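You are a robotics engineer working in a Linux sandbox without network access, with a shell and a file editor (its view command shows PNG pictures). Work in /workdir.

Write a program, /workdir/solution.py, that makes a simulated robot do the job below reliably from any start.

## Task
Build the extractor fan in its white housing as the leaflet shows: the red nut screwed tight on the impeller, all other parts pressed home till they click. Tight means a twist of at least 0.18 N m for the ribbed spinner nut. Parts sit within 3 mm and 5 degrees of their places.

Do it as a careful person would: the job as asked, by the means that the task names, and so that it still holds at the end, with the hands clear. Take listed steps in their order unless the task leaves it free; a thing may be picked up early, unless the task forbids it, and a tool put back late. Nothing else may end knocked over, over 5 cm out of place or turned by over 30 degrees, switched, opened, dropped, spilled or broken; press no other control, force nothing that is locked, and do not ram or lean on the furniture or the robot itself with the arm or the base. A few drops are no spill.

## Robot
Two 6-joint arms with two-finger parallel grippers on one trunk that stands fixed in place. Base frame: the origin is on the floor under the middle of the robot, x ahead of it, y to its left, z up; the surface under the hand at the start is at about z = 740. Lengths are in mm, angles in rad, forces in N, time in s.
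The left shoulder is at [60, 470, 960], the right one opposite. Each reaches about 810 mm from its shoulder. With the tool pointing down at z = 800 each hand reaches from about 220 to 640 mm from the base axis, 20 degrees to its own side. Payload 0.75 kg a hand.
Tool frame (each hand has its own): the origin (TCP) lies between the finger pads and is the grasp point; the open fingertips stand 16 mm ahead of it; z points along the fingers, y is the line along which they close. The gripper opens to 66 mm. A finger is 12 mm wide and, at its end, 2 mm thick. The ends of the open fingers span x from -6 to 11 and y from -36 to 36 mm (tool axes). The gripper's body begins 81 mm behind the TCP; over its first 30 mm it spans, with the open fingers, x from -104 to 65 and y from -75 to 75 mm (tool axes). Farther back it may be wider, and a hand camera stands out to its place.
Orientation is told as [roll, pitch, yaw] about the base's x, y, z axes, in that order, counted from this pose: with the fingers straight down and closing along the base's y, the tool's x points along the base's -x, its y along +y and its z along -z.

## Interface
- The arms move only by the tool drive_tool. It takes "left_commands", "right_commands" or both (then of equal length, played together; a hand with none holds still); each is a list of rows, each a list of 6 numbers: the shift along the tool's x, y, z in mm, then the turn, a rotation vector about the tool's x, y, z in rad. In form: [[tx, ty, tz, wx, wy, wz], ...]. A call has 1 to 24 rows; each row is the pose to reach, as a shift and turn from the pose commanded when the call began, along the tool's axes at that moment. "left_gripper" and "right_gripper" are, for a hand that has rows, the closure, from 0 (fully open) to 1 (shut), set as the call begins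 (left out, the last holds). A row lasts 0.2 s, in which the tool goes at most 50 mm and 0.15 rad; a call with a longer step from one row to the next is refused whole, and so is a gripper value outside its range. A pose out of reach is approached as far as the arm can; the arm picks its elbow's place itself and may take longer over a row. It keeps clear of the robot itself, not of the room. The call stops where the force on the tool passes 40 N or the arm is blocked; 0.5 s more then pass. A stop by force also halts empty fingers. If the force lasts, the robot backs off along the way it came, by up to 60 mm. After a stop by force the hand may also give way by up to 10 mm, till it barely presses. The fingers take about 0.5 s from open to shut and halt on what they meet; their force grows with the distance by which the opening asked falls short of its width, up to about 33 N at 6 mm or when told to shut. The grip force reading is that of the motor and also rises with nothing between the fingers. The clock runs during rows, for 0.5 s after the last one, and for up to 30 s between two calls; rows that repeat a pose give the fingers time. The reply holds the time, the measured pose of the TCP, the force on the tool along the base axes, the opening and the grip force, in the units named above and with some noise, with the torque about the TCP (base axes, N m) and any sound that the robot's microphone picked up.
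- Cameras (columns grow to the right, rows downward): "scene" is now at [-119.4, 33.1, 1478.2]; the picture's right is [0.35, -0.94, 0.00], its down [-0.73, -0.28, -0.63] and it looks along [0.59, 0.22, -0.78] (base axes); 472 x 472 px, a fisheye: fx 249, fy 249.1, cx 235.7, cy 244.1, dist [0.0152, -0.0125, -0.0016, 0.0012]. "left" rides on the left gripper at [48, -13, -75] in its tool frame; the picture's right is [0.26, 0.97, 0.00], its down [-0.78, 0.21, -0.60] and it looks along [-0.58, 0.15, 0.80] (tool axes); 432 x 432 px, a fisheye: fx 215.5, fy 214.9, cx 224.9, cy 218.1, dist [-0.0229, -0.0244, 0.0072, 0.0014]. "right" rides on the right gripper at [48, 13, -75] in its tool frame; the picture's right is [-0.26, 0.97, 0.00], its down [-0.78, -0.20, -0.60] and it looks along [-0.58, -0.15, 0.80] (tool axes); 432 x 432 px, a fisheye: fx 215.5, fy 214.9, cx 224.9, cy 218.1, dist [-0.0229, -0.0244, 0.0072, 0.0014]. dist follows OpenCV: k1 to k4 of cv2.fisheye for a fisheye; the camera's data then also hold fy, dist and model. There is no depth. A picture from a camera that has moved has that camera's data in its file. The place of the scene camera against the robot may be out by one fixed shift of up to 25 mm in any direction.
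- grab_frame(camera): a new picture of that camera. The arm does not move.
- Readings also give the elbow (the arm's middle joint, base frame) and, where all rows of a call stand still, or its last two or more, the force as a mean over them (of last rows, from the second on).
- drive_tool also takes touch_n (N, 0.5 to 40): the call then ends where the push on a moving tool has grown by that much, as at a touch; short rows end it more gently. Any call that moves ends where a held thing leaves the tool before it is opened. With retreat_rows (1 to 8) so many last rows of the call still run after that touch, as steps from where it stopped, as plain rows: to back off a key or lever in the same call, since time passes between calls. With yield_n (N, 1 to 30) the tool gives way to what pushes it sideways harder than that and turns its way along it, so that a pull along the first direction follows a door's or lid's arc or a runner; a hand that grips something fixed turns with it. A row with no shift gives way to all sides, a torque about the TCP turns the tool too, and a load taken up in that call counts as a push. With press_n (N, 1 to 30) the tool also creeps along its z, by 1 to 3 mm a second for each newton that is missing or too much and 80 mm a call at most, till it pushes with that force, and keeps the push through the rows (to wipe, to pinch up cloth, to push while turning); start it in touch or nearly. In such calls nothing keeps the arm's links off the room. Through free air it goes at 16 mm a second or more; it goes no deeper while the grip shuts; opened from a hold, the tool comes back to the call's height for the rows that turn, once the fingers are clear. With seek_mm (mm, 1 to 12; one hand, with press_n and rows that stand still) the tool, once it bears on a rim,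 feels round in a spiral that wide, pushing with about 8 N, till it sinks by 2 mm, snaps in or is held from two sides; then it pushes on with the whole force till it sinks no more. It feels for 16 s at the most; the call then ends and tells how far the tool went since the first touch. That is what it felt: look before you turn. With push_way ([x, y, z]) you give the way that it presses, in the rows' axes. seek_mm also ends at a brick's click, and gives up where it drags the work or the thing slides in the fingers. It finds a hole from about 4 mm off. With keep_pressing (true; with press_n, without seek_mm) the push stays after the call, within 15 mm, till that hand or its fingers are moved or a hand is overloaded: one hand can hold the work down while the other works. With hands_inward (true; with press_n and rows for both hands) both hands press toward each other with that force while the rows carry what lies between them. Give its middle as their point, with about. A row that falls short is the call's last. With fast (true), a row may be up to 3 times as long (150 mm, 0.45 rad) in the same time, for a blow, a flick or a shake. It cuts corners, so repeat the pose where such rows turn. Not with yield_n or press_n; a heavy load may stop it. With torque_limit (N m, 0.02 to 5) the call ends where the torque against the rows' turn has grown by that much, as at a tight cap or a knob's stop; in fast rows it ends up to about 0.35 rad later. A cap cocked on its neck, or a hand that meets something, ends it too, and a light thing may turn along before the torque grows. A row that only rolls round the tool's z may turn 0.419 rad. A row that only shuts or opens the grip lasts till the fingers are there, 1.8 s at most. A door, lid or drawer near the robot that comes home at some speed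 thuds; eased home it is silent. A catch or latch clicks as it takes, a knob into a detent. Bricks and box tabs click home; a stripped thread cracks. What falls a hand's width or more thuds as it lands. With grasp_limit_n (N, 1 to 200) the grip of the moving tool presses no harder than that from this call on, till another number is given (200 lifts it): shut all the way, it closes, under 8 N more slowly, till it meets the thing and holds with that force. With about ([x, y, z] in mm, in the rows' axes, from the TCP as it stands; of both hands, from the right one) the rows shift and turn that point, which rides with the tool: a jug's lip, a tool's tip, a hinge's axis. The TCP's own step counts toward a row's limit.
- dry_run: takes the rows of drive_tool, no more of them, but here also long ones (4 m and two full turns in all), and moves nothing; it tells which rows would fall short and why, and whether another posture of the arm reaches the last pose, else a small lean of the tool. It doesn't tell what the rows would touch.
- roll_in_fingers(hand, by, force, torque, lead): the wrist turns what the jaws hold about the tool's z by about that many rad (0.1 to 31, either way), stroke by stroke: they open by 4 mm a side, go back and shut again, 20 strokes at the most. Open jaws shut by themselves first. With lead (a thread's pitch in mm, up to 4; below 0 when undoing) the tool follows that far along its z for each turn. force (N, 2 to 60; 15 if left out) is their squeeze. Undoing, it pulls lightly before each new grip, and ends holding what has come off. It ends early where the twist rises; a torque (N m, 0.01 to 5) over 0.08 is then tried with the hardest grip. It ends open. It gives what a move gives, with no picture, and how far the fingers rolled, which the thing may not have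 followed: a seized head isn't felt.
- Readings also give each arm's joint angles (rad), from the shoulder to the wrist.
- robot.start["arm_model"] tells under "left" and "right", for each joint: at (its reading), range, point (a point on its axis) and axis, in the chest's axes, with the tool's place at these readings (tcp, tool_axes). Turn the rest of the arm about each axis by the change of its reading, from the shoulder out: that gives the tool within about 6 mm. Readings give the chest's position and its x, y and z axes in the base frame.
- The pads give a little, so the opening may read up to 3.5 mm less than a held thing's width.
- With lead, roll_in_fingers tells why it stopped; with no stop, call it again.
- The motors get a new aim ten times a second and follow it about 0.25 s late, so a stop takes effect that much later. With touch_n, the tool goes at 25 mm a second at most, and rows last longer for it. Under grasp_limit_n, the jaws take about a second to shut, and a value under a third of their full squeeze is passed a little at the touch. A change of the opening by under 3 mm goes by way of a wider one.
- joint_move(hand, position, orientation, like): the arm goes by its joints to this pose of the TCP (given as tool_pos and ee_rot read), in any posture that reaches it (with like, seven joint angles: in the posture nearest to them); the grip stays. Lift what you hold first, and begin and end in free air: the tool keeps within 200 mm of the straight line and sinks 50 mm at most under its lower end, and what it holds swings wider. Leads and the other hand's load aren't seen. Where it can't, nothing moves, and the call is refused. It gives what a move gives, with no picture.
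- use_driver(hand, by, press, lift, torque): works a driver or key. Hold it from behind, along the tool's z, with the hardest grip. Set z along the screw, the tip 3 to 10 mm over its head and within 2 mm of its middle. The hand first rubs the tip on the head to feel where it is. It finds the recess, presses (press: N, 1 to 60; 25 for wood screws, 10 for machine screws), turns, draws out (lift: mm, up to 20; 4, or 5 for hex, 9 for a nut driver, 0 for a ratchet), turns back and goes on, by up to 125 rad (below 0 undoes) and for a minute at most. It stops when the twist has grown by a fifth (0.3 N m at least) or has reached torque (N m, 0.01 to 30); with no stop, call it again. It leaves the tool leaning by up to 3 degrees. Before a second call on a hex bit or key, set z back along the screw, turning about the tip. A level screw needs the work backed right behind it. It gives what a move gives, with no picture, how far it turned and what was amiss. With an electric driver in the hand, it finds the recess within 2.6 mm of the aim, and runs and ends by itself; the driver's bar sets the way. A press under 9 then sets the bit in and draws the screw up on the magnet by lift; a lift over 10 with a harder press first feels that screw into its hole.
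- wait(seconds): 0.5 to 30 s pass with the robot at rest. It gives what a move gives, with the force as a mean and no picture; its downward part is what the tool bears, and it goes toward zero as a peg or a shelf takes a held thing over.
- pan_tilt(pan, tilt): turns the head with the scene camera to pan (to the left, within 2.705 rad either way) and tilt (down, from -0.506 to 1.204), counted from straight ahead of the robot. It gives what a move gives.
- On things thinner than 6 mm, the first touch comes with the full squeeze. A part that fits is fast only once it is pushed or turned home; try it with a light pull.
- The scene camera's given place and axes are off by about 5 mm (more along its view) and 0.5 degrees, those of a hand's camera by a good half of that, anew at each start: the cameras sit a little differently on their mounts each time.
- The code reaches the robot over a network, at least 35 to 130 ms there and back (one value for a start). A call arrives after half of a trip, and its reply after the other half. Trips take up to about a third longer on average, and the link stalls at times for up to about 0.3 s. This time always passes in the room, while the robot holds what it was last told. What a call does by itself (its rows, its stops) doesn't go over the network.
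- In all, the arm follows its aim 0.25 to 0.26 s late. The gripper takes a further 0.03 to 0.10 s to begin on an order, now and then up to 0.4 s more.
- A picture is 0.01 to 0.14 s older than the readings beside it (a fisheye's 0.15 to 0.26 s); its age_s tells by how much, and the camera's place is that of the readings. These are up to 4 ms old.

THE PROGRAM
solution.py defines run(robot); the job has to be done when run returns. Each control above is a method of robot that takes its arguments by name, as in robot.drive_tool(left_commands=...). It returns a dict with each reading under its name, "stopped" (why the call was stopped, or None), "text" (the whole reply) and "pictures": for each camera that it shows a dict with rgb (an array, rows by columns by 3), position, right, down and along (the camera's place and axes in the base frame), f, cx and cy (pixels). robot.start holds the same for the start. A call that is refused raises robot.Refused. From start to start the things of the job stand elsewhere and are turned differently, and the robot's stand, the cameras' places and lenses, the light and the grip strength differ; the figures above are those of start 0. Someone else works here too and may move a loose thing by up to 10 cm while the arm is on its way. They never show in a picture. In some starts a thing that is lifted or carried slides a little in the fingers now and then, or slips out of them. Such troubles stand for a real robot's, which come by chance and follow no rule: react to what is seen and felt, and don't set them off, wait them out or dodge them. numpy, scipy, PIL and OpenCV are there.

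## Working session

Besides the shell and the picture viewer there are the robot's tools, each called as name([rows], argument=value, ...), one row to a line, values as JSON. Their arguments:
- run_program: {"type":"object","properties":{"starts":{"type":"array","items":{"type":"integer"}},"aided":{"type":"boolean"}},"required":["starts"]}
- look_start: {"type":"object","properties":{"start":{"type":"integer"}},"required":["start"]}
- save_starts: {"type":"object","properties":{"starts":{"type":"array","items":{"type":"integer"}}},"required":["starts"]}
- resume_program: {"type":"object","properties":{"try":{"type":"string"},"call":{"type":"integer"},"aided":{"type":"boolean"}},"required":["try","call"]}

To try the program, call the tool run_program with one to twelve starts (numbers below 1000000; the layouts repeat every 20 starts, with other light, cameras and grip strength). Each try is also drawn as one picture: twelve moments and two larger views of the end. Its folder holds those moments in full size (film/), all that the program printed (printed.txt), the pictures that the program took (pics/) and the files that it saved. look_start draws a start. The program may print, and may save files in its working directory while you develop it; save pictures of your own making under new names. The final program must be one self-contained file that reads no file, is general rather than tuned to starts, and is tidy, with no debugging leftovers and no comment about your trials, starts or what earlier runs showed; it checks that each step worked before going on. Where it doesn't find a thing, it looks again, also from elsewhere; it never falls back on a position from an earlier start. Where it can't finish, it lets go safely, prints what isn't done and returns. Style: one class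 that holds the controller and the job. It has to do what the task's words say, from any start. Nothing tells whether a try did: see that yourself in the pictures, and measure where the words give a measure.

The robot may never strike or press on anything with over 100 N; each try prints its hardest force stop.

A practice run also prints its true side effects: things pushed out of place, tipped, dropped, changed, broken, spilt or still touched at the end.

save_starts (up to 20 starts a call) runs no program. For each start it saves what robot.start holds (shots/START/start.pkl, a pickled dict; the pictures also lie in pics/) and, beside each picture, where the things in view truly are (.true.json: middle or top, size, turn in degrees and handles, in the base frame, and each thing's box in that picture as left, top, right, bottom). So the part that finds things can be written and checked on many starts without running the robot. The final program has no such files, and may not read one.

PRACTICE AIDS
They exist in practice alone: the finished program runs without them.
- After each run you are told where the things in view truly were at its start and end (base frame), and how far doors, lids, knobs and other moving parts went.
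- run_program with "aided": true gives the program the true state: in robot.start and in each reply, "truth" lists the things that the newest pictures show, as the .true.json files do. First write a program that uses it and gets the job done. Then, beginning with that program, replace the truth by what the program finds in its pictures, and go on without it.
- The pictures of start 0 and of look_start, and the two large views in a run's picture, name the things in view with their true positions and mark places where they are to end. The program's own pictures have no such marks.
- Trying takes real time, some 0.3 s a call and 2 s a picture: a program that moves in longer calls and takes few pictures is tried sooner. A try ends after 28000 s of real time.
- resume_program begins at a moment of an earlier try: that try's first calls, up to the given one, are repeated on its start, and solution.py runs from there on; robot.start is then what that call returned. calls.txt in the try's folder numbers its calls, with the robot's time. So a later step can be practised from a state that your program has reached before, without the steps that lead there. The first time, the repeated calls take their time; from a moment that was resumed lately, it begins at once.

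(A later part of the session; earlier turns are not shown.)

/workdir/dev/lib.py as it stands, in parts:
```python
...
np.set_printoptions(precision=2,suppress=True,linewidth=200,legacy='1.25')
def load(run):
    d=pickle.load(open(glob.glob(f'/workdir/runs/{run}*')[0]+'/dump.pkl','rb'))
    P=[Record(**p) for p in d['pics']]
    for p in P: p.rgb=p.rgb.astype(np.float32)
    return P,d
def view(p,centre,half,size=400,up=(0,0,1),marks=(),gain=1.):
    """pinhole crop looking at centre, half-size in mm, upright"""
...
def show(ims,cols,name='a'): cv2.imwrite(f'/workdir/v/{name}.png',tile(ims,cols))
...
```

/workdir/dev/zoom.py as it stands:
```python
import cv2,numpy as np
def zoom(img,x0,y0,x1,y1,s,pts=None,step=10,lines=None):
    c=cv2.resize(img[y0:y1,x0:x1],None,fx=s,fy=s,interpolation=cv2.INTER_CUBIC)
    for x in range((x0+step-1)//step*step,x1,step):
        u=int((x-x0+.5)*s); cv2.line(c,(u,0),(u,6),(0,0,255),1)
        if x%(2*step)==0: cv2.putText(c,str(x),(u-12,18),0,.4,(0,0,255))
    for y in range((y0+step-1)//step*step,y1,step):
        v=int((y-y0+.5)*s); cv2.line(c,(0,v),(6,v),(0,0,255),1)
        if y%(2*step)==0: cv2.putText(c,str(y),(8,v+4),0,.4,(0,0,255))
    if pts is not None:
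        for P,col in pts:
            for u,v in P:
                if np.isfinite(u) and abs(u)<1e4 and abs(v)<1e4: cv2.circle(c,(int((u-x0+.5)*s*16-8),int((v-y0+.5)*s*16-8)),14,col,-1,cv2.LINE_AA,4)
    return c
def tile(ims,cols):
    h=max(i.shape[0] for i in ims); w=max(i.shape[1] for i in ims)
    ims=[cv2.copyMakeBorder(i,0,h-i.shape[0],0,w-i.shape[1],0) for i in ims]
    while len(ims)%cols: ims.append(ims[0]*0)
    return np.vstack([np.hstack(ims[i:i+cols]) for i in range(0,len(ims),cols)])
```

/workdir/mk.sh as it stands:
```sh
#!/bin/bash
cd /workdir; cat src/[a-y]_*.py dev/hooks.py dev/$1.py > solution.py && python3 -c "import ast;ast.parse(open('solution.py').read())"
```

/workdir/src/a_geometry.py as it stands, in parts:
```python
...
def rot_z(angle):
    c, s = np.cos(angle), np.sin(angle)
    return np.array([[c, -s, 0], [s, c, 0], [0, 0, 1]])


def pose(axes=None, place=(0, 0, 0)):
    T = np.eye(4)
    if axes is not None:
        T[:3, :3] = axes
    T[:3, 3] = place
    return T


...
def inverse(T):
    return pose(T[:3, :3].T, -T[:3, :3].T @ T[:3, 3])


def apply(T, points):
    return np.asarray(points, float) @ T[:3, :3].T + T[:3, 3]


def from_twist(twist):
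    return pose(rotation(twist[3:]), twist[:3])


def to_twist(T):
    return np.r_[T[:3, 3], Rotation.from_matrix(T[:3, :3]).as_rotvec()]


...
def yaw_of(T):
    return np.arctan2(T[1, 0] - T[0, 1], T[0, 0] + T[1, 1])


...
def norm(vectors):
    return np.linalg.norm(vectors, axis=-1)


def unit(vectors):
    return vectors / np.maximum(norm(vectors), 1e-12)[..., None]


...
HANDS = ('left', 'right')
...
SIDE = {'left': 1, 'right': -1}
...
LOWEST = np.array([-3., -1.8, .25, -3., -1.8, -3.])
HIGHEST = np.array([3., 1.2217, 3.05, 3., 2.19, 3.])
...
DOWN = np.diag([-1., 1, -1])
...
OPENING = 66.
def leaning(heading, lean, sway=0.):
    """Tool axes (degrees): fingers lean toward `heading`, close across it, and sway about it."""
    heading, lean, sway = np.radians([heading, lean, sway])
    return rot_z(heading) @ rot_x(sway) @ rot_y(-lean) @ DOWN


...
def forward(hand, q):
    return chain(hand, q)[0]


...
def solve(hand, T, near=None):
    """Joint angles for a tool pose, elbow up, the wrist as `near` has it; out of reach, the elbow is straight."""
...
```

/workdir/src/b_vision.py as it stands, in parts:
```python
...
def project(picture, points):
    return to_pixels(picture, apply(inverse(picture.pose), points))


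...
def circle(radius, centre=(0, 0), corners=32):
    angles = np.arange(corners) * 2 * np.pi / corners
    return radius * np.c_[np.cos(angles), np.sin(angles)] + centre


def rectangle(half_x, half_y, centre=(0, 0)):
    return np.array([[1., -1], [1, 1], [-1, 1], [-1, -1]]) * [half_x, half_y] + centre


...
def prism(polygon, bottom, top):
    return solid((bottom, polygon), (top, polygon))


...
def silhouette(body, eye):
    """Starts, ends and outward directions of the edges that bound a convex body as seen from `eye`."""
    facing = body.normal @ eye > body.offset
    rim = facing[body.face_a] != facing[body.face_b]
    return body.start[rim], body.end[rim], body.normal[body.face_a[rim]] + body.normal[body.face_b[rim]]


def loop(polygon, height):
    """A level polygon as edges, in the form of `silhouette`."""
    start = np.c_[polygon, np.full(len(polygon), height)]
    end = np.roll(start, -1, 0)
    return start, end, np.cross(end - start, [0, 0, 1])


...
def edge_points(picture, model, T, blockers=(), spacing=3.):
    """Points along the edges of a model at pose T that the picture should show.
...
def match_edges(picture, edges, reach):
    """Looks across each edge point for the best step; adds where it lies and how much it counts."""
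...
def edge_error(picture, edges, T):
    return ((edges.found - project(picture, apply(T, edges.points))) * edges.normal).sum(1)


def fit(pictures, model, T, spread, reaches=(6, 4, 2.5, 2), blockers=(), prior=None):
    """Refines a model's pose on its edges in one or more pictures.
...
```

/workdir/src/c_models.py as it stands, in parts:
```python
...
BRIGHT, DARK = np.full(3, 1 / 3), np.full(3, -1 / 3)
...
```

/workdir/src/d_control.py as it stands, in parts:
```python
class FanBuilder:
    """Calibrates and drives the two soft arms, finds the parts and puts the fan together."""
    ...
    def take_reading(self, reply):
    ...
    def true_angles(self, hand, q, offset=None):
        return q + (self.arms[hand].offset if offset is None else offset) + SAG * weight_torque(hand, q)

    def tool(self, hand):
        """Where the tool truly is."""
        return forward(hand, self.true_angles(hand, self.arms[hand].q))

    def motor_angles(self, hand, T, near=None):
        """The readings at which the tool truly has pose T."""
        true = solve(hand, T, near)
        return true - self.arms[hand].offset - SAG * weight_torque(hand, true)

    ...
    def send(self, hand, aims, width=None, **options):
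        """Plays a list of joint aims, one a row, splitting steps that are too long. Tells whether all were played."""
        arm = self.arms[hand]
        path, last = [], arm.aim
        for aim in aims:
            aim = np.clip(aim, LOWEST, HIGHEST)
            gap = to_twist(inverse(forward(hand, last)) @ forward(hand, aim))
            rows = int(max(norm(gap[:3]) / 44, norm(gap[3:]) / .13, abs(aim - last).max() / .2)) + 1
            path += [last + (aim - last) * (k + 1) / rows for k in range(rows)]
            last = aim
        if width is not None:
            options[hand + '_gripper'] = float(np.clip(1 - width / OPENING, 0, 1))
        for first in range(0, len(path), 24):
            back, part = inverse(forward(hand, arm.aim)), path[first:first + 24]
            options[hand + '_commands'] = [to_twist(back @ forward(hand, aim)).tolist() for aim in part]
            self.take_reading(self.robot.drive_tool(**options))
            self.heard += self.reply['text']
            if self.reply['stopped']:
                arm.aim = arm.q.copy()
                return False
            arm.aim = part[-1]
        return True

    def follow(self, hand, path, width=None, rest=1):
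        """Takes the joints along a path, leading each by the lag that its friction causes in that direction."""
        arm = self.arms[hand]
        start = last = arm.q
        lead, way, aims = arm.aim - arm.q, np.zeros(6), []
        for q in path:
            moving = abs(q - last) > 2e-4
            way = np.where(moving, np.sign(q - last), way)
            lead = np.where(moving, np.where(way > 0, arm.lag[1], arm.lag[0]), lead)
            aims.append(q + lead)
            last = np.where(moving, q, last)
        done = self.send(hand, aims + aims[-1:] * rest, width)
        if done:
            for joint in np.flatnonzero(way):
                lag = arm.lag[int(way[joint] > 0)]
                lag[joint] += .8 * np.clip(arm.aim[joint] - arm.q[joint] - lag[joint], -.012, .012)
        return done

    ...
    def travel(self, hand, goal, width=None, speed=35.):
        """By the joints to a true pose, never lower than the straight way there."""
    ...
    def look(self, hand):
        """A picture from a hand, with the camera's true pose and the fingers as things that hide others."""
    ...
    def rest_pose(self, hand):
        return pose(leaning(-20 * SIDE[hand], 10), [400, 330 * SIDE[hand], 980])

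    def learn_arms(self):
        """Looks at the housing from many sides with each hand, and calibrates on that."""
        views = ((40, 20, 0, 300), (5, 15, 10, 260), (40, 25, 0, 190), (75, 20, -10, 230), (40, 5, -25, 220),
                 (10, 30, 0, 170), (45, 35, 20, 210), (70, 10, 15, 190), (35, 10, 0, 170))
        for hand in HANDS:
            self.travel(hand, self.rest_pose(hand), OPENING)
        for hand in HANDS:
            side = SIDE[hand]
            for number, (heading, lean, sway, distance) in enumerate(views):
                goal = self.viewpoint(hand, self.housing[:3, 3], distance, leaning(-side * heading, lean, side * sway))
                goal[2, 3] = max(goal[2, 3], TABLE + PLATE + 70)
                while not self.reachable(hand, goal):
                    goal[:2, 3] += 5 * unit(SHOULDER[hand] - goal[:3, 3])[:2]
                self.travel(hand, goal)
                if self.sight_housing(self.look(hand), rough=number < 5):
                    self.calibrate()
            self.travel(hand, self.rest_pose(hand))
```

View /workdir/v/a.png

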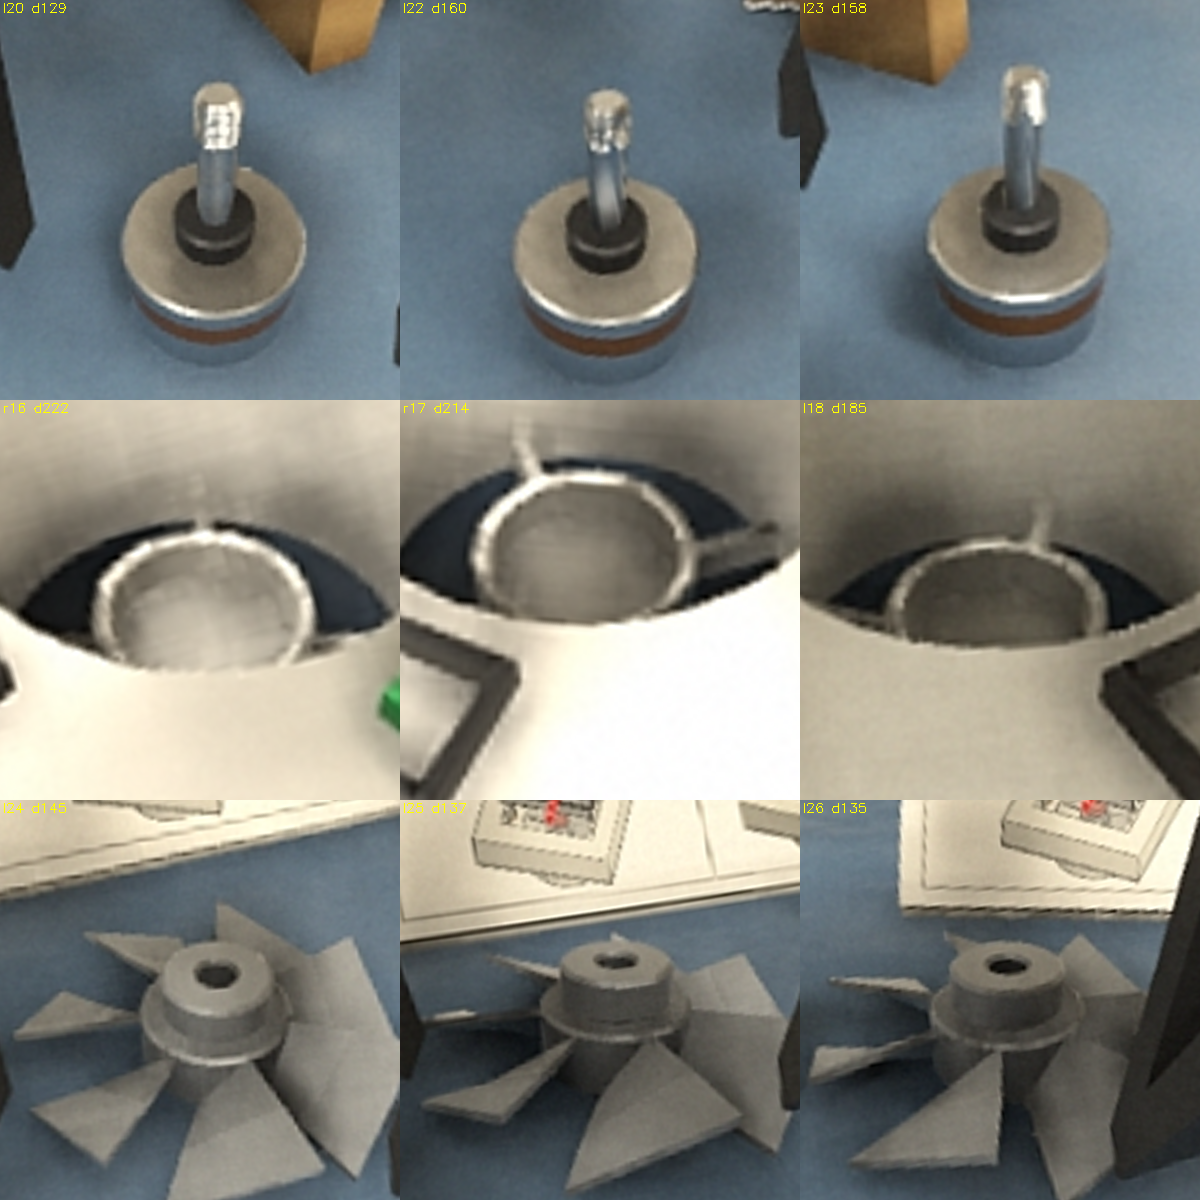

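```bash
cd /workdir; cat >> dev/lib.py <<'E'
def crop_ray(p,centre,half,u,v,size=400):
    eye=p.pose[:3,3]; z=unit(np.asarray(centre,float)-eye); x=unit(np.cross(z,(0,0,1))); y=np.cross(z,x)
    return eye,unit(np.asarray(centre)+((u%size)/size*2-1)*half*x+((v%size)/size*2-1)*half*y-eye)
def tri(rs):
    A=sum(np.eye(3)-np.outer(d,d) for e,d in rs); b=sum((np.eye(3)-np.outer(d,d))@e for e,d in rs); X=np.linalg.solve(A,b)
    return X,np.array([norm(np.cross(X-e,d)) for e,d in rs])
def on_axis(ray,xy,r=0.):
    """height where the ray meets the near side of a vertical cylinder (r=0: the axis)"""
    e,d=ray; t=(np.asarray(xy)-e[:2])@d[:2]/(d[:2]@d[:2])-r/norm(d[:2]); return (e+t*d)[2]
def on_z(ray,z):
    e,d=ray; return e+d*(z-e[2])/d[2]
def fit_dims(make,x0,pics,T,spread,free=None,reaches=(3,2,1.5,1.5),cam=.003,blockers=(),hold=2.):
    """fits model dimensions (dict) with the pose and small camera turns"""
    x=dict(x0); free=list(x) if free is None else free; pics=[Record(**vars(p)) for p in pics]; told=[p.pose.copy() for p in pics]; T0=T.copy()
    for reach in reaches:
        m=make(x); E=[match_edges(p,edge_points(p,m,T,blockers,2.),reach) for p in pics]
        rows=[];res=[];W=[]; n=len(free)+6+3*len(pics)
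        for i,(p,e) in enumerate(zip(pics,E)):
            err=edge_error(p,e,T); J=np.zeros((len(err),n))
            for k,key in enumerate(free):
                e2=edge_points(p,make({**x,key:x[key]+.15}),T,blockers,.25); e1=edge_points(p,m,T,blockers,.25)
                from scipy.spatial import cKDTree
                f=lambda ee:(lambda j:((ee.pixels[j]-e.pixels)*e.normal).sum(1))(cKDTree(np.c_[ee.points,ee.normal*3,ee.colour*3]).query(np.c_[e.points,e.normal*3,e.colour*3])[1])
                J[:,k]=np.clip((f(e2)-f(e1))/.15,-4,4)
            for k in range(6): J[:,len(free)+k]=(err-edge_error(p,e,T@from_twist(np.eye(6)[k]*1e-4)))/1e-4
            for k in range(3):
                q=Record(**vars(p)); q.pose=p.pose@from_twist(np.eye(6)[3+k]*1e-4); J[:,len(free)+6+3*i+k]=(err-edge_error(q,e,T))/1e-4
            rows.append(J);res.append(err);W.append(e.weight/(1+(err/(reach/3))**2))
        J=np.vstack(rows);r=np.concatenate(res);W=np.concatenate(W)
        sp=np.r_[[hold]*len(free),np.maximum(spread,1e-6),[cam]*3*len(pics)]
        cur=np.r_[[x[k]-x0[k] for k in free],to_twist(inverse(T0)@T),np.concatenate([to_twist(inverse(a)@p.pose)[3:] for a,p in zip(told,pics)])]
        Hs=J.T@(J*W[:,None])+np.diag(sp**-2.); dx=np.linalg.solve(Hs,J.T@(W*r)-cur/sp**2)
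        for k,key in enumerate(free): x[key]+=dx[k]
        T=T@from_twist(dx[len(free):len(free)+6])
        for i,p in enumerate(pics): p.pose=p.pose@from_twist(np.r_[0,0,0,dx[len(free)+6+3*i:][:3]])
    sd=np.sqrt(np.diag(np.linalg.inv(Hs)))
    print(' '.join('%s=%.2f(%.2f)'%(k,x[k],s) for k,s in zip(free,sd)),'| at',T[:3,3],'yaw %.1f'%np.degrees(yaw_of(T)),'rms %.2f'%np.sqrt((W*r*r).sum()/W.sum()))
    return x,T,pics
E
cat > dev/t6.py <<'E'
from lib import *
P,d=load('006'); H=d['state']['housing']
c=[433,157,778]; R=lambda i,u,v:crop_ray(P[i],c,45,u,v)
X,e=tri([R(20,214,241),R(22,605,250),R(23,1018,234)]); print('can top',X,e); xy=X[:2]
print('shaft top',tri([R(20,219,97),R(22,608,104),R(23,1026,78)]))
print('boss top',tri([R(20,216,218),R(22,606,228),R(23,1021,208)]))
for nm,vs,r in (('band top',(331,338,313),21),('band bot',(346,356,335),21),('foot',(364,382,366),21),('boss foot',(264,273,253),9),('thread bot',(149,152,125),4),('chamfer bot',(320,327,303),21)):
    print(nm,[round(on_axis(R(i,u,v),xy,r),1) for i,u,v in zip((20,22,23),(214,605,1018),vs)])
c=H[:3,3]+[0,0,-40]
print('cup',tri([R(16,204,605),R(17,585,549),R(18,996,617)]))
c=[629,205,755]; R=lambda i,u,v:crop_ray(P[i],c,50,u,v)
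X,e=tri([R(24,216,976),R(25,616,962),R(26,1008,966)]); print('neck top',X,e)
print('hub top',tri([R(24,215,1015),R(25,615,1008),R(26,1008,1013)]))
E
python3 dev/t6.py
```

```text
can top [428.7  155.39 765.89] [0.05 0.54 0.57]
shaft top (array([428.4 , 155.22, 811.85]), array([0.66, 0.83, 0.24]))
boss top (array([428.38, 155.14, 775.06]), array([0.41, 0.84, 0.44]))
band top [761.6, 761.0, 764.8]
band bot [753.1, 752.8, 756.0]
foot [741.5, 739.9, 742.2]
boss foot [770.5, 768.6, 770.7]
thread bot [803.4, 801.8, 803.9]
chamfer bot [767.4, 765.6, 768.5]
cup (array([576.72,   1.64, 765.89]), array([4.3 , 8.92, 5.25]))
neck top [624.04 202.53 766.87] [0.45 0.2  0.38]
hub top (array([624.13, 202.5 , 754.35]), array([0.53, 0.44, 0.34]))
```

```bash
cd /workdir; cat > dev/t7.py <<'E'
import json,glob,numpy as np
for s in range(20):
    T={}
    for f in glob.glob(f'shots/{s}/pics/*.true.json'):
        for t in json.load(open(f))['things']: T[(t['name'],tuple(t['centre']))]=t
    o=[]
    for key,sh in (('motor',1),('impeller',1),('nut',-1),('capac',-1),('timer',-1),('switch',-1),('cover',-1),('stand',1)):
        L=[t for (n,c),t in T.items() if key in n]
        if key=='stand':
            L=sorted([t for (n,c),t in T.items() if 'grille' in n],key=lambda t:t['centre'][0])[-1:]
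        if not L: o.append(' '*20); continue
        t=L[0]; c=t['centre']; d=np.hypot(c[0]-60,c[1]-470*sh)
        o.append(('%3d,%4d y%3d d%3d'%(c[0],c[1],t['yaw']+90,d)) if key not in('motor','impeller','nut','capac') else '%3d,%4d d%3d'%(c[0],c[1],d))
    print('%2d'%s,' | '.join(x.strip().ljust(13) for x in o))
E
python3 dev/t7.py
```

```text
 0 433, 157 d486 | 629, 205 d627 | 580,-434 d521 | 575,-363 d525 | 680,-317 y 20 d638 | 716,-268 y  0 d686 | 512,-214 y-25 d519 | 614, 336 y  5 d569
 1 539, 215 d542 | 639, 191 d642 | 489,-428 d431 | 532,-409 d475 | 642,-398 y 35 d586 | 712,-400 y 15 d655 | 529,-256 y -5 d515 | 635, 387 y 27 d580
 2 534, 205 d543 | 651, 189 d654 | 539,-394 d484 |               | 638,-372 y 32 d586 | 671,-430 y  9 d612 | 588,-229 y  4 d580 | 651, 326 y-31 d608
 3 397, 137 d473 | 550, 193 d562 | 405,-409 d350 | 672,-396 d616 | 498,-428 y 17 d440 | 713,-339 y 21 d666 | 511,-204 y-14 d523 | 603, 330 y-13 d560
 4 417, 179 d460 | 560, 175 d580 | 391,-360 d348 | 448,-386 d396 | 640,-405 y  0 d583 | 726,-288 y-26 d690 | 551,-243 y 14 d540 | 628, 345 y-25 d581
 5 459,  61 d571 | 561, 208 d565 | 376,-372 d330 |               | 757,-319 y -1 d713 |               | 523,-222 y  9 d525 | 649, 414 y 32 d591
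 6 397,  56 d533 | 619, 243 d603 | 400,-266 d396 | 556,-420 d498 | 670,-276 y  7 d640 | 603,-441 y-24 d543 | 535,-255 y  1 d521 | 654, 389 y 10 d599
 7 489, 127 d549 | 634, 221 d625 | 434,-409 d378 | 608,-407 d551 | 681,-298 y -4 d644 | 722,-343 y-27 d674 | 537,-240 y  6 d529 | 517, 360 y 13 d470
 8 451, 178 d488 | 555, 232 d549 | 491,-397 d437 | 434,-290 d415 | 590,-433 y-19 d531 | 775,-362 y-31 d723 | 575,-225 y 16 d570 | 661, 370 y -1 d609
 9 513, 134 d564 | 620, 240 d605 | 397,-253 d400 | 516,-436 d457 | 632,-430 y-22 d573 | 717,-394 y-12 d661 | 588,-231 y 22 d579 | 675, 375 y -9 d622
10 539, 224 d538 | 641, 214 d634 | 601,-440 d541 | 438,-391 d386 | 601,-375 y  0 d549 | 726,-370 y-33 d673 | 552,-248 y -3 d539 | 529, 379 y 23 d477
11 416, 152 d477 | 616, 177 d628 | 414,-354 d372 | 550,-361 d501 | 746,-309 y-31 d704 | 678,-299 y-11 d641 | 513,-229 y  0 d513 | 509, 326 y -3 d471
12 386,  78 d509 | 603, 180 d615 | 395,-245 d403 | 436,-382 d386 | 724,-338 y -7 d676 | 684,-419 y -4 d626 | 550,-216 y  5 d551 | 586, 327 y-21 d545
13 414,  83 d524 | 589, 184 d601 | 404,-359 d361 | 604,-390 d549 | 757,-377 y  8 d703 | 725,-301 y -3 d686 | 540,-247 y  3 d529 | 553, 369 y 25 d503
14 475, 190 d500 | 662, 171 d672 | 461,-402 d406 | 539,-419 d481 | 744,-390 y 34 d688 | 655,-404 y-14 d598 | 513,-213 y-19 d520 | 659, 394 y  3 d603
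15 371,  69 d507 | 610, 172 d625 | 606,-375 d554 | 433,-293 d412 | 552,-428 y 10 d493 | 646,-434 y  7 d587 | 560,-236 y -3 d552 | 543, 351 y 20 d497
16 407, 135 d482 | 549, 174 d571 | 418,-344 d379 | 538,-406 d482 | 589,-439 y 15 d529 | 714,-298 y  5 d676 | 569,-244 y 11 d556 | 547, 346 y 21 d502
17 475, 155 d521 | 642, 200 d641 | 381,-398 d328 | 509,-425 d451 | 644,-399 y-29 d588 | 768,-288 y -4 d731 | 522,-216 y  8 d527 | 555, 397 y 12 d500
18 404,  64 d532 | 595, 174 d611 | 533,-398 d478 | 594,-372 d542 | 681,-268 y -4 d653 | 767,-304 y 23 d726 | 456,-220 y 13 d468 | 523, 341 y-19 d480
19 481, 210 d494 | 595, 170 d613 | 467,-380 d416 | 586,-398 d530 | 640,-327 y -3 d597 | 759,-362 y-10 d707 | 451,-218 y 36 d465 | 615, 330 y-24 d572
```

```bash
cd /workdir; python3 - <<'E'
s=open('dev/lib.py').read()
s=s.replace("""    return P,d
""","""    b=FanBuilder.__new__(FanBuilder); b.__dict__.update(d['state']); d['b']=b
    if replace:
        for p in P:
            if hasattr(p,'hand'): p.tool=forward(p.hand,b.true_angles(p.hand,p.q)); p.pose=p.tool@b.arms[p.hand].mount
    return P,d
""").replace("def load(run):","def load(run,replace=True):")
open('dev/lib.py','w').write(s)
E
cat > dev/t6.py <<'E'
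from lib import *
P,d=load('006'); H=d['state']['housing']
C=pose(rot_z(np.radians(-25)),[508,-214,782])
ims=[view(P[33],apply(C,[0,55,-5]),62,600),view(P[33],apply(C,[0,-58,0]),62,600),view(P[30],apply(C,[0,55,-5]),62,600),view(P[28],[553,329+40,758],65,600,gain=1.3)]
show(ims,2)
E
python3 dev/t6.py
```

```text
(no output)
```

View /workdir/v/a.png

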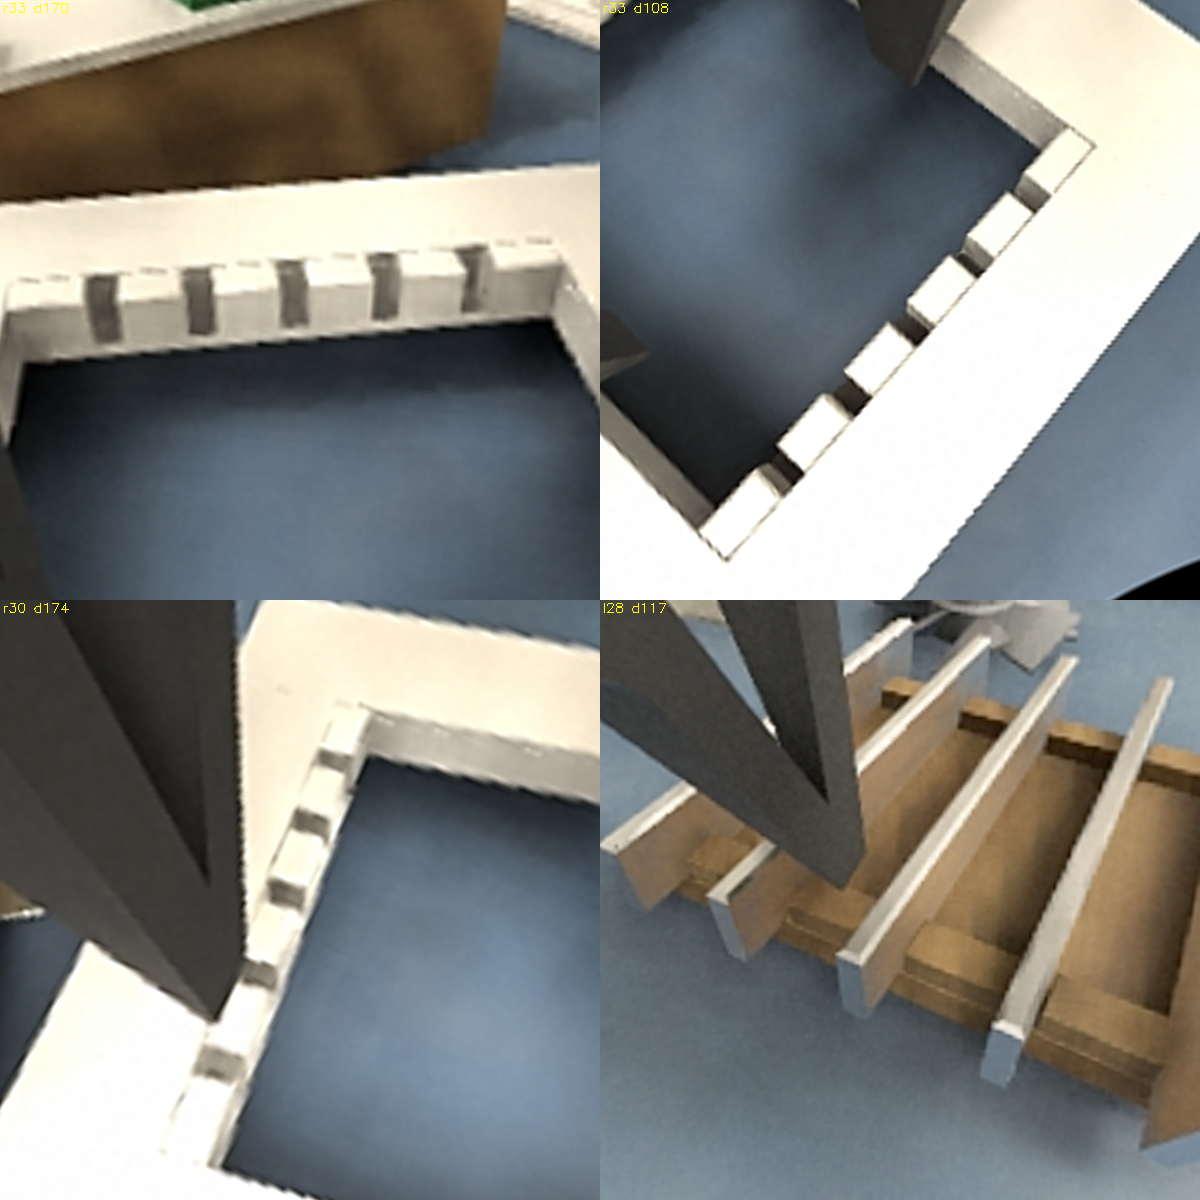

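```bash
cd /workdir; cat >> dev/lib.py <<'E'
def ortho(p,T,x0,x1,y0,y1,s,z=0.,gain=1.,grid=10):
    xs=np.arange(x1,x0,-1/s); ys=np.arange(y1,y0,-1/s); Y,X=np.meshgrid(ys,xs)
    uv=project(p,apply(T,np.stack([X,Y,np.full_like(X,z)],-1))).astype(np.float32)
    im=cv2.remap(p.rgb,uv[...,0],uv[...,1],cv2.INTER_CUBIC); im=(255*(np.clip(im,0,255)/255)**(1/gain)).astype(np.uint8)[...,::-1].copy()
    if grid:
        for x in range(int(np.ceil(x0/grid))*grid,int(x1)+1,grid):
            for y in range(int(np.ceil(y0/grid))*grid,int(y1)+1,grid): cv2.circle(im,(int(round((y1-y)*s)),int(round((x1-x)*s))),2 if x==0 or y==0 else 1,(0,0,255),-1)
    return im
E
cat > dev/t6.py <<'E'
from lib import *
P,d=load('006'); H=d['state']['housing']
def cover(x):
    body=prism(rectangle(x['a'],x['b']),-x['h'],0)
    def edges(eye):
        out=[(*silhouette(body,eye),np.array([1,0,-.3]))]
        s,e,o=loop(rectangle(x['wx'],x['wy']),0); near=((s-eye)*o).sum(1)<0
        out.append((s[near],e[near],-o[near],BRIGHT))
        return out
    return Record(edges=edges,bodies=[])
C=pose(rot_z(np.radians(-25)),[508,-214,782])
pics=[P[i] for i in (30,31,32,33)]
x0=dict(a=92,b=92,h=42,wx=57,wy=56)
C=fit(pics,cover(x0),C,np.array([10,10,1,.001,.001,.1]),(12,8,5,3)).pose
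x,C,pics=fit_dims(cover,x0,pics,C,np.array([10,10,2,.01,.01,.1]),reaches=(5,3,2,2,1.5),cam=.006)
pickle.dump((C,pics),open('/tmp/cover.pkl','wb'))
show([ortho(pics[3],C,-70,70,-75,75,4.5,gain=.6),ortho(pics[1],C,-70,70,-75,75,4.5,gain=.6)],2)
E
python3 dev/t6.py
```

```text
a=93.21(0.25) b=93.10(0.25) h=41.22(0.81) wx=56.65(0.22) wy=56.84(0.19) | at [ 505.6  -215.35  782.68] yaw -25.5 rms 0.14
```

View /workdir/v/a.png

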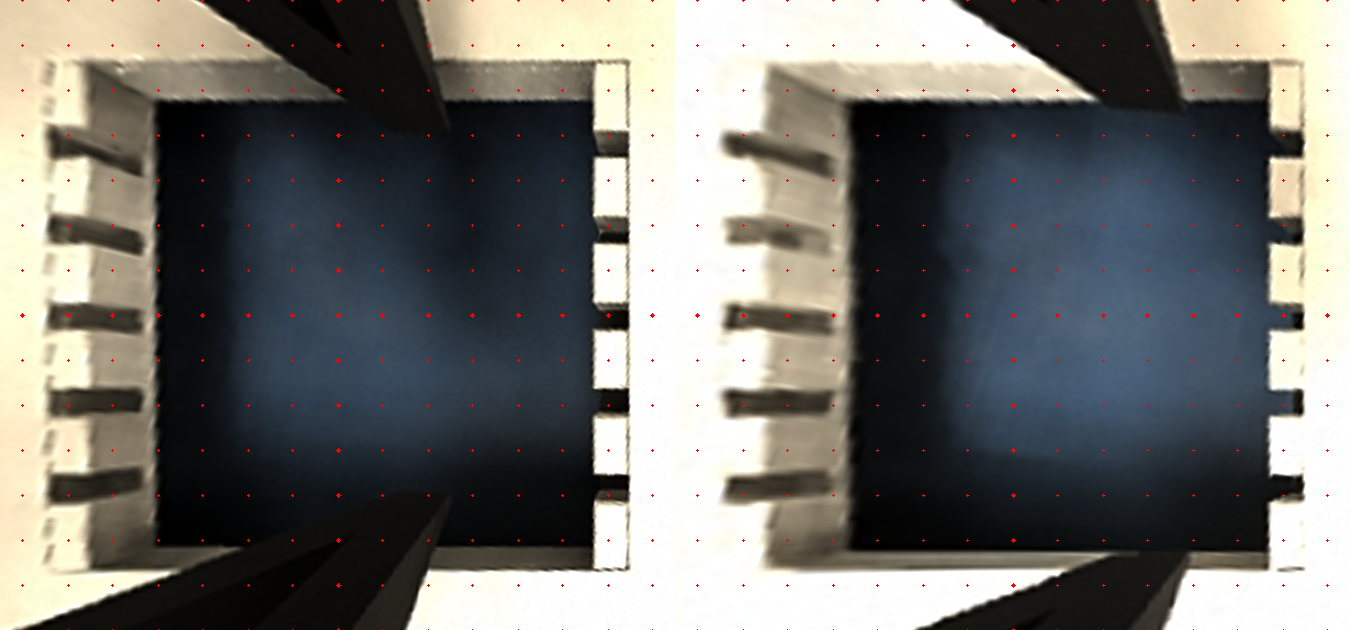

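```bash
cd /workdir; cat > dev/t6.py <<'E'
from lib import *
P,d=load('006'); ims=[]
for i in (23,34):
    p=P[i]
    for s in (1,-1):
        pts=np.array([[x,s*y,z] for x in (-2,10) for y,z in ((33,16),(35,16))])
        g=np.array([[x,s*33,z] for x in (-10,0,10,20) for z in (-20,-10,0,10)])
        ims.append(view(p,apply(p.tool,[4,s*33,4]),25,400,up=-p.tool[:3,2],marks=[(apply(p.tool,pts),(0,0,255)),(apply(p.tool,g),(0,255,0))],gain=2))
        T=p.tool@pose(np.array([[0,0,-1.],[1,0,0],[0,-1,0]]).T,[0,s*33,0])
        ims.append(ortho(p,T,-25,55,-40,40,5,gain=2))
show(ims,4)
E
python3 dev/t6.py
```

```text
(no output)
```

View /workdir/v/a.png

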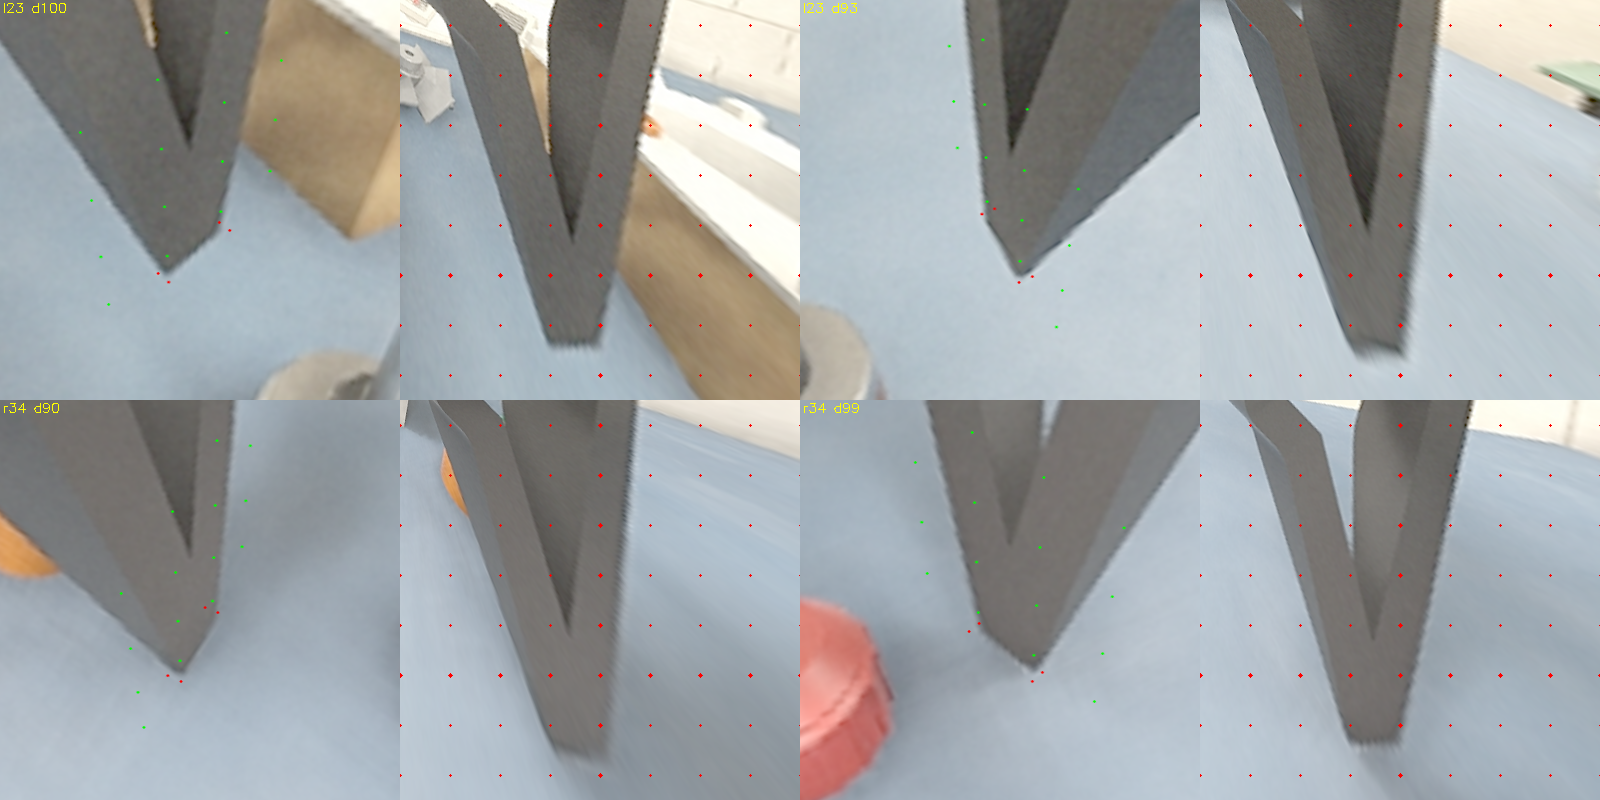

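```bash
cd /workdir; python3 - <<'E'
s=open('src/d_control.py').read()
a=s.index("        path, last = [], arm.aim\n"); b=s.index("        if width is not None:")
s=s[:a]+"""        path, waiting = [arm.aim], [np.clip(aim, LOWEST, HIGHEST) for aim in aims[::-1]]
        while waiting:
            step = to_twist(inverse(forward(hand, path[-1])) @ forward(hand, waiting[-1]))
            if norm(step[:3]) > 47 or norm(step[3:]) > .14:
                waiting.append((path[-1] + waiting[-1]) / 2)
            else:
                path.append(waiting.pop())
"""+s[b:]
s=s.replace("for first in range(0, len(path), 24):","for first in range(1, len(path), 24):")
s=s.replace("""    def follow(self""","""    def reset_aim(self, hand):
        \"\"\"Gives the present aim again in absolute terms, since rows only ever add to it.\"\"\"
        T = forward(hand, self.arms[hand].aim)
        self.take_reading(self.robot.joint_move(
            hand=hand, position=T[:3, 3].tolist(),
            orientation=Rotation.from_matrix(T[:3, :3] @ DOWN).as_euler('xyz').tolist()))

    def follow(self""")
s=s.replace("""        for hand in HANDS:
            self.travel(hand, self.rest_pose(hand), OPENING)
""","""        for hand in HANDS:
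            self.reset_aim(hand)
            self.travel(hand, self.rest_pose(hand), OPENING)
""")
s=s.replace("lag[joint] += .8 *","lag[joint] += .1 *")
open('src/d_control.py','w').write(s)
E
cat > dev/e6.py <<'E'
def experiment(b):
    b.learn_arms(); b.fr=[]
    for h in HANDS:
        s=SIDE[h]
        for c,R in (([400,s*300,1000],leaning(-10*s,-10)),([470,s*380,980],leaning(-10*s,0)),([400,s*250,1000],leaning(-50*s,-10))):
            b.travel(h,pose(R,c)); b.look(h)
        for c,R in (([575,0,890],leaning(-42*s,38)),([575,s*60,890],leaning(-90*s,50)),([450,s*200,890],leaning(-30*s,35)),([400,s*400,870],leaning(0,20)),([700,s*350,870],leaning(0,45)),([560,s*330,870],leaning(-90*s,40))):
            b.travel(h,pose(R,c)); a=b.motor_angles(h,pose(R,c)); back=np.array([.02,.07,.04,.03,.04,.03])
            for sg in (1,-1,1,-1):
                k=np.array([1,1,1,1,1,1])*sg
                b.send(h,[a-back*k,a-back*k,a-back*k/2,a,a]); b.fr.append((h,k,a,b.arms[h].q.copy()))
        b.travel(h,b.rest_pose(h))
E
./mk.sh e6
```

```text
(no output)
```

run_program(starts=[2,8,9,17])

```text
start 2: the program ran to its end; ended at 207 s after 120 calls; force stops 0; side effects: none; picture: runs/011_start2/film.png
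truly, at the start (base frame, mm): fan impeller middle [651.0, 189.0, 753.0], turned -113.0 degrees; fan motor middle [534.0, 205.0, 776.0], turned -59.0 degrees; ribbed spinner nut middle [539.0, -394.0, 748.0], turned -82.0 degrees; timer module middle [638.0, -372.0, 752.0], turned -58.0 degrees; switch module middle [671.0, -430.0, 752.0], turned -81.0 degrees; fan cover middle [588.0, -229.0, 761.0], turned -86.0 degrees; grille slat middle [555.0, 383.0, 760.0], turned -121.0 degrees; grille slat middle [579.0, 369.0, 760.0], turned -121.0 degrees; grille slat middle [603.0, 355.0, 760.0], turned -121.0 degrees; grille slat middle [627.0, 340.0, 760.0], turned -121.0 degrees; grille slat middle [651.0, 326.0, 760.0], turned -121.0 degrees; slat stand middle [603.0, 355.0, 748.0], turned -121.0 degrees
truly, at the end (base frame, mm): fan impeller middle [651.0, 189.0, 753.0], turned -113.0 degrees; fan motor middle [534.0, 205.0, 776.0], turned -59.0 degrees; timer module middle [638.0, -372.0, 752.0], turned -58.0 degrees; switch module middle [671.0, -430.0, 752.0], turned -81.0 degrees; fan cover middle [588.0, -229.0, 761.0], turned -86.0 degrees; grille slat middle [555.0, 383.0, 760.0], turned -121.0 degrees; grille slat middle [579.0, 369.0, 760.0], turned -121.0 degrees; grille slat middle [603.0, 355.0, 760.0], turned -121.0 degrees; grille slat middle [627.0, 340.0, 760.0], turned -121.0 degrees; grille slat middle [651.0, 326.0, 760.0], turned -121.0 degrees; leaflet middle [834.0, 0.0, 873.0], turned -91.0 degrees; slat stand middle [603.0, 355.0, 748.0], turned -121.0 degrees

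start 8: the program ran to its end; ended at 210 s after 120 calls; force stops 0; side effects: none; picture: runs/011_start8/film.png
truly, at the start (base frame, mm): fan impeller middle [555.0, 232.0, 753.0], turned -86.0 degrees; fan motor middle [451.0, 178.0, 776.0], turned -79.0 degrees; ribbed spinner nut middle [491.0, -397.0, 748.0], turned -116.0 degrees; capacitor middle [434.0, -290.0, 752.0], turned -112.0 degrees; timer module middle [590.0, -433.0, 752.0], turned -109.0 degrees; switch module middle [775.0, -362.0, 752.0], turned -121.0 degrees; fan cover middle [575.0, -225.0, 761.0], turned -74.0 degrees; grille slat middle [549.0, 373.0, 760.0], turned -91.0 degrees; grille slat middle [577.0, 372.0, 760.0], turned -91.0 degrees; grille slat middle [605.0, 371.0, 760.0], turned -91.0 degrees; grille slat middle [633.0, 371.0, 760.0], turned -91.0 degrees; grille slat middle [661.0, 370.0, 760.0], turned -91.0 degrees; slat stand middle [605.0, 371.0, 748.0], turned -91.0 degrees
truly, at the end (base frame, mm): fan impeller middle [555.0, 232.0, 753.0], turned -86.0 degrees; fan motor middle [451.0, 178.0, 776.0], turned -79.0 degrees; ribbed spinner nut middle [491.0, -397.0, 748.0], turned -116.0 degrees; capacitor middle [434.0, -290.0, 752.0], turned -112.0 degrees; timer module middle [590.0, -433.0, 752.0], turned -109.0 degrees; switch module middle [775.0, -362.0, 752.0], turned -121.0 degrees; fan cover middle [575.0, -225.0, 761.0], turned -74.0 degrees; grille slat middle [549.0, 373.0, 760.0], turned -91.0 degrees; grille slat middle [577.0, 372.0, 760.0], turned -91.0 degrees; grille slat middle [605.0, 371.0, 760.0], turned -91.0 degrees; grille slat middle [633.0, 371.0, 760.0], turned -91.0 degrees; grille slat middle [661.0,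 370.0, 760.0], turned -91.0 degrees; leaflet middle [859.0, -100.0, 873.0], turned -79.0 degrees; slat stand middle [605.0, 371.0, 748.0], turned -91.0 degrees

start 9: the program ran to its end; ended at 219 s after 121 calls; force stops 0; side effects: none; picture: runs/011_start9/film.png
truly, at the start (base frame, mm): fan impeller middle [620.0, 240.0, 753.0], turned -80.0 degrees; fan motor middle [513.0, 134.0, 776.0], turned -71.0 degrees; ribbed spinner nut middle [397.0, -253.0, 748.0], turned -79.0 degrees; capacitor middle [516.0, -436.0, 752.0], turned -98.0 degrees; timer module middle [632.0, -430.0, 752.0], turned -112.0 degrees; switch module middle [717.0, -394.0, 752.0], turned -102.0 degrees; fan cover middle [588.0, -231.0, 761.0], turned -68.0 degrees; grille slat middle [565.0, 393.0, 760.0], turned -99.0 degrees; grille slat middle [593.0, 389.0, 760.0], turned -99.0 degrees; grille slat middle [620.0, 384.0, 760.0], turned -99.0 degrees; grille slat middle [648.0, 379.0, 760.0], turned -99.0 degrees; grille slat middle [675.0, 375.0, 760.0], turned -99.0 degrees
truly, at the end (base frame, mm): fan impeller middle [620.0, 240.0, 753.0], turned -80.0 degrees; fan motor middle [513.0, 134.0, 776.0], turned -71.0 degrees; ribbed spinner nut middle [397.0, -253.0, 748.0], turned -79.0 degrees; capacitor middle [516.0, -436.0, 752.0], turned -98.0 degrees; timer module middle [632.0, -430.0, 752.0], turned -112.0 degrees; switch module middle [717.0, -394.0, 752.0], turned -102.0 degrees; fan cover middle [588.0, -231.0, 761.0], turned -68.0 degrees; grille slat middle [565.0, 393.0, 760.0], turned -99.0 degrees; grille slat middle [593.0, 389.0, 760.0], turned -99.0 degrees; grille slat middle [620.0, 384.0, 760.0], turned -99.0 degrees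; grille slat middle [648.0, 379.0, 760.0], turned -99.0 degrees; grille slat middle [675.0, 375.0, 760.0], turned -99.0 degrees; slat stand middle [620.0, 384.0, 748.0], turned -99.0 degrees

start 17: the program ran to its end; ended at 207 s after 120 calls; force stops 1, the hardest at 40 N; side effects: none; picture: runs/011_start17/film.png
truly, at the start (base frame, mm): fan impeller middle [642.0, 200.0, 753.0], turned -86.0 degrees; fan motor middle [475.0, 155.0, 776.0], turned -70.0 degrees; ribbed spinner nut middle [381.0, -398.0, 748.0], turned -59.0 degrees; capacitor middle [509.0, -425.0, 752.0], turned -68.0 degrees; timer module middle [644.0, -399.0, 752.0], turned -119.0 degrees; switch module middle [768.0, -288.0, 752.0], turned -94.0 degrees; fan cover middle [522.0, -216.0, 761.0], turned -82.0 degrees; grille slat middle [446.0, 374.0, 760.0], turned -78.0 degrees; grille slat middle [473.0, 380.0, 760.0], turned -78.0 degrees; grille slat middle [500.0, 386.0, 760.0], turned -78.0 degrees; grille slat middle [528.0, 392.0, 760.0], turned -78.0 degrees; grille slat middle [555.0, 397.0, 760.0], turned -78.0 degrees
truly, at the end (base frame, mm): fan impeller middle [642.0, 200.0, 753.0], turned -86.0 degrees; fan motor middle [475.0, 155.0, 776.0], turned -70.0 degrees; timer module middle [644.0, -399.0, 752.0], turned -119.0 degrees; switch module middle [768.0, -288.0, 752.0], turned -94.0 degrees; fan cover middle [522.0, -216.0, 761.0], turned -82.0 degrees; grille slat middle [446.0, 374.0, 760.0], turned -78.0 degrees; grille slat middle [473.0, 380.0, 760.0], turned -78.0 degrees; grille slat middle [500.0, 386.0, 760.0], turned -78.0 degrees; grille slat middle [528.0, 392.0, 760.0], turned -78.0 degrees; grille slat middle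 [555.0, 397.0, 760.0], turned -78.0 degrees; slat stand middle [500.0, 386.0, 748.0], turned -78.0 degrees; leaflet middle [868.0, 130.0, 873.0], turned -81.0 degrees
```

```bash
cd /workdir; ls runs; for r in runs/011*; do grep -E "calibrated" $r/log.txt | tail -1 | cut -c1-300; grep housing $r/log.txt | awk '{printf "%s ",$5}'; echo; done
```

```text
002_start1
003_start0
004_start0
004_start1
004_start2
005_start0
006_start0
007_start0
008_start0
009_start0
010_start0
011_start17
011_start2
011_start8
011_start9
59.2 c41 calibrated [ 7.01  6.22 -0.02  0.02] [-0.22 -0.16 -0.14  2.37  0.74 -0.96] [ 2.83 -1.28 -4.95] [ 1.07 -0.53  0.52 -1.6  -2.97 -0.15] [-0.74  0.36 -7.82] [ 3.48  1.71  1.98  0.88  3.62  3.99  2.59  3.   28.5   2.67  2.63  2.29  3.15  5.78  3.26  2.26  1.45  2.2 ]
0.67 0.60 0.74 0.77 0.70 0.74 0.65 0.70 0.74 0.70 0.78 0.79 0.88 0.83 0.79 0.71 0.84 0.85 
60.6 c41 calibrated [5.4  3.09 0.12 0.01] [ 1.46 -0.17 -0.21 -2.55  1.75 -1.69] [ 1.3  -0.93 -0.15] [-0.63 -0.57  0.23  2.48 -0.76  2.05] [-3.68 -0.21  0.11] [6.31 1.37 1.35 2.95 4.51 5.49 3.3  2.98 2.58 2.75 8.07 5.6  3.3  3.63 2.2  2.65 3.07 2.12]
0.68 0.73 0.79 0.75 0.71 0.77 0.67 0.70 0.78 0.68 0.64 0.68 0.76 0.64 0.71 0.63 0.63 0.73 
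60.3 c41 calibrated [ 7.78 -1.38  2.3  -0.  ] [-0.43 -0.39 -0.21  0.87 -1.34 -5.31] [ 0.42 -2.31 -2.71] [ 0.41 -0.6   0.19 -1.4  -1.08 -2.65] [2.71 0.5  1.08] [1.28 1.31 2.5  5.46 1.79 1.44 1.11 1.74 2.7  1.25 3.72 2.55 3.49 2.12 2.34]
0.50 0.58 0.61 0.73 0.71 0.73 0.52 0.49 0.62 0.76 0.65 0.71 0.82 0.75 0.76 0.66 0.74 0.78 
57.5 c39 calibrated [7.14 6.21 2.54 0.01] [ 0.51 -0.57  0.02  0.27  0.96  1.78] [ 0.31 -1.77 -5.12] [ 1.47 -0.49  0.09 -2.31 -2.47 -0.43] [-1.54 -2.2   4.25] [2.74 2.1  4.84 3.31 6.69 3.92 2.47 2.78 1.16 4.11 1.61 2.93 6.99 6.32 2.54 4.52 2.24]
0.71 0.70 0.76 0.82 0.78 0.75 0.67 0.78 0.81 0.66 0.62 0.64 0.69 0.73 0.71 0.65 0.72 0.28 
```

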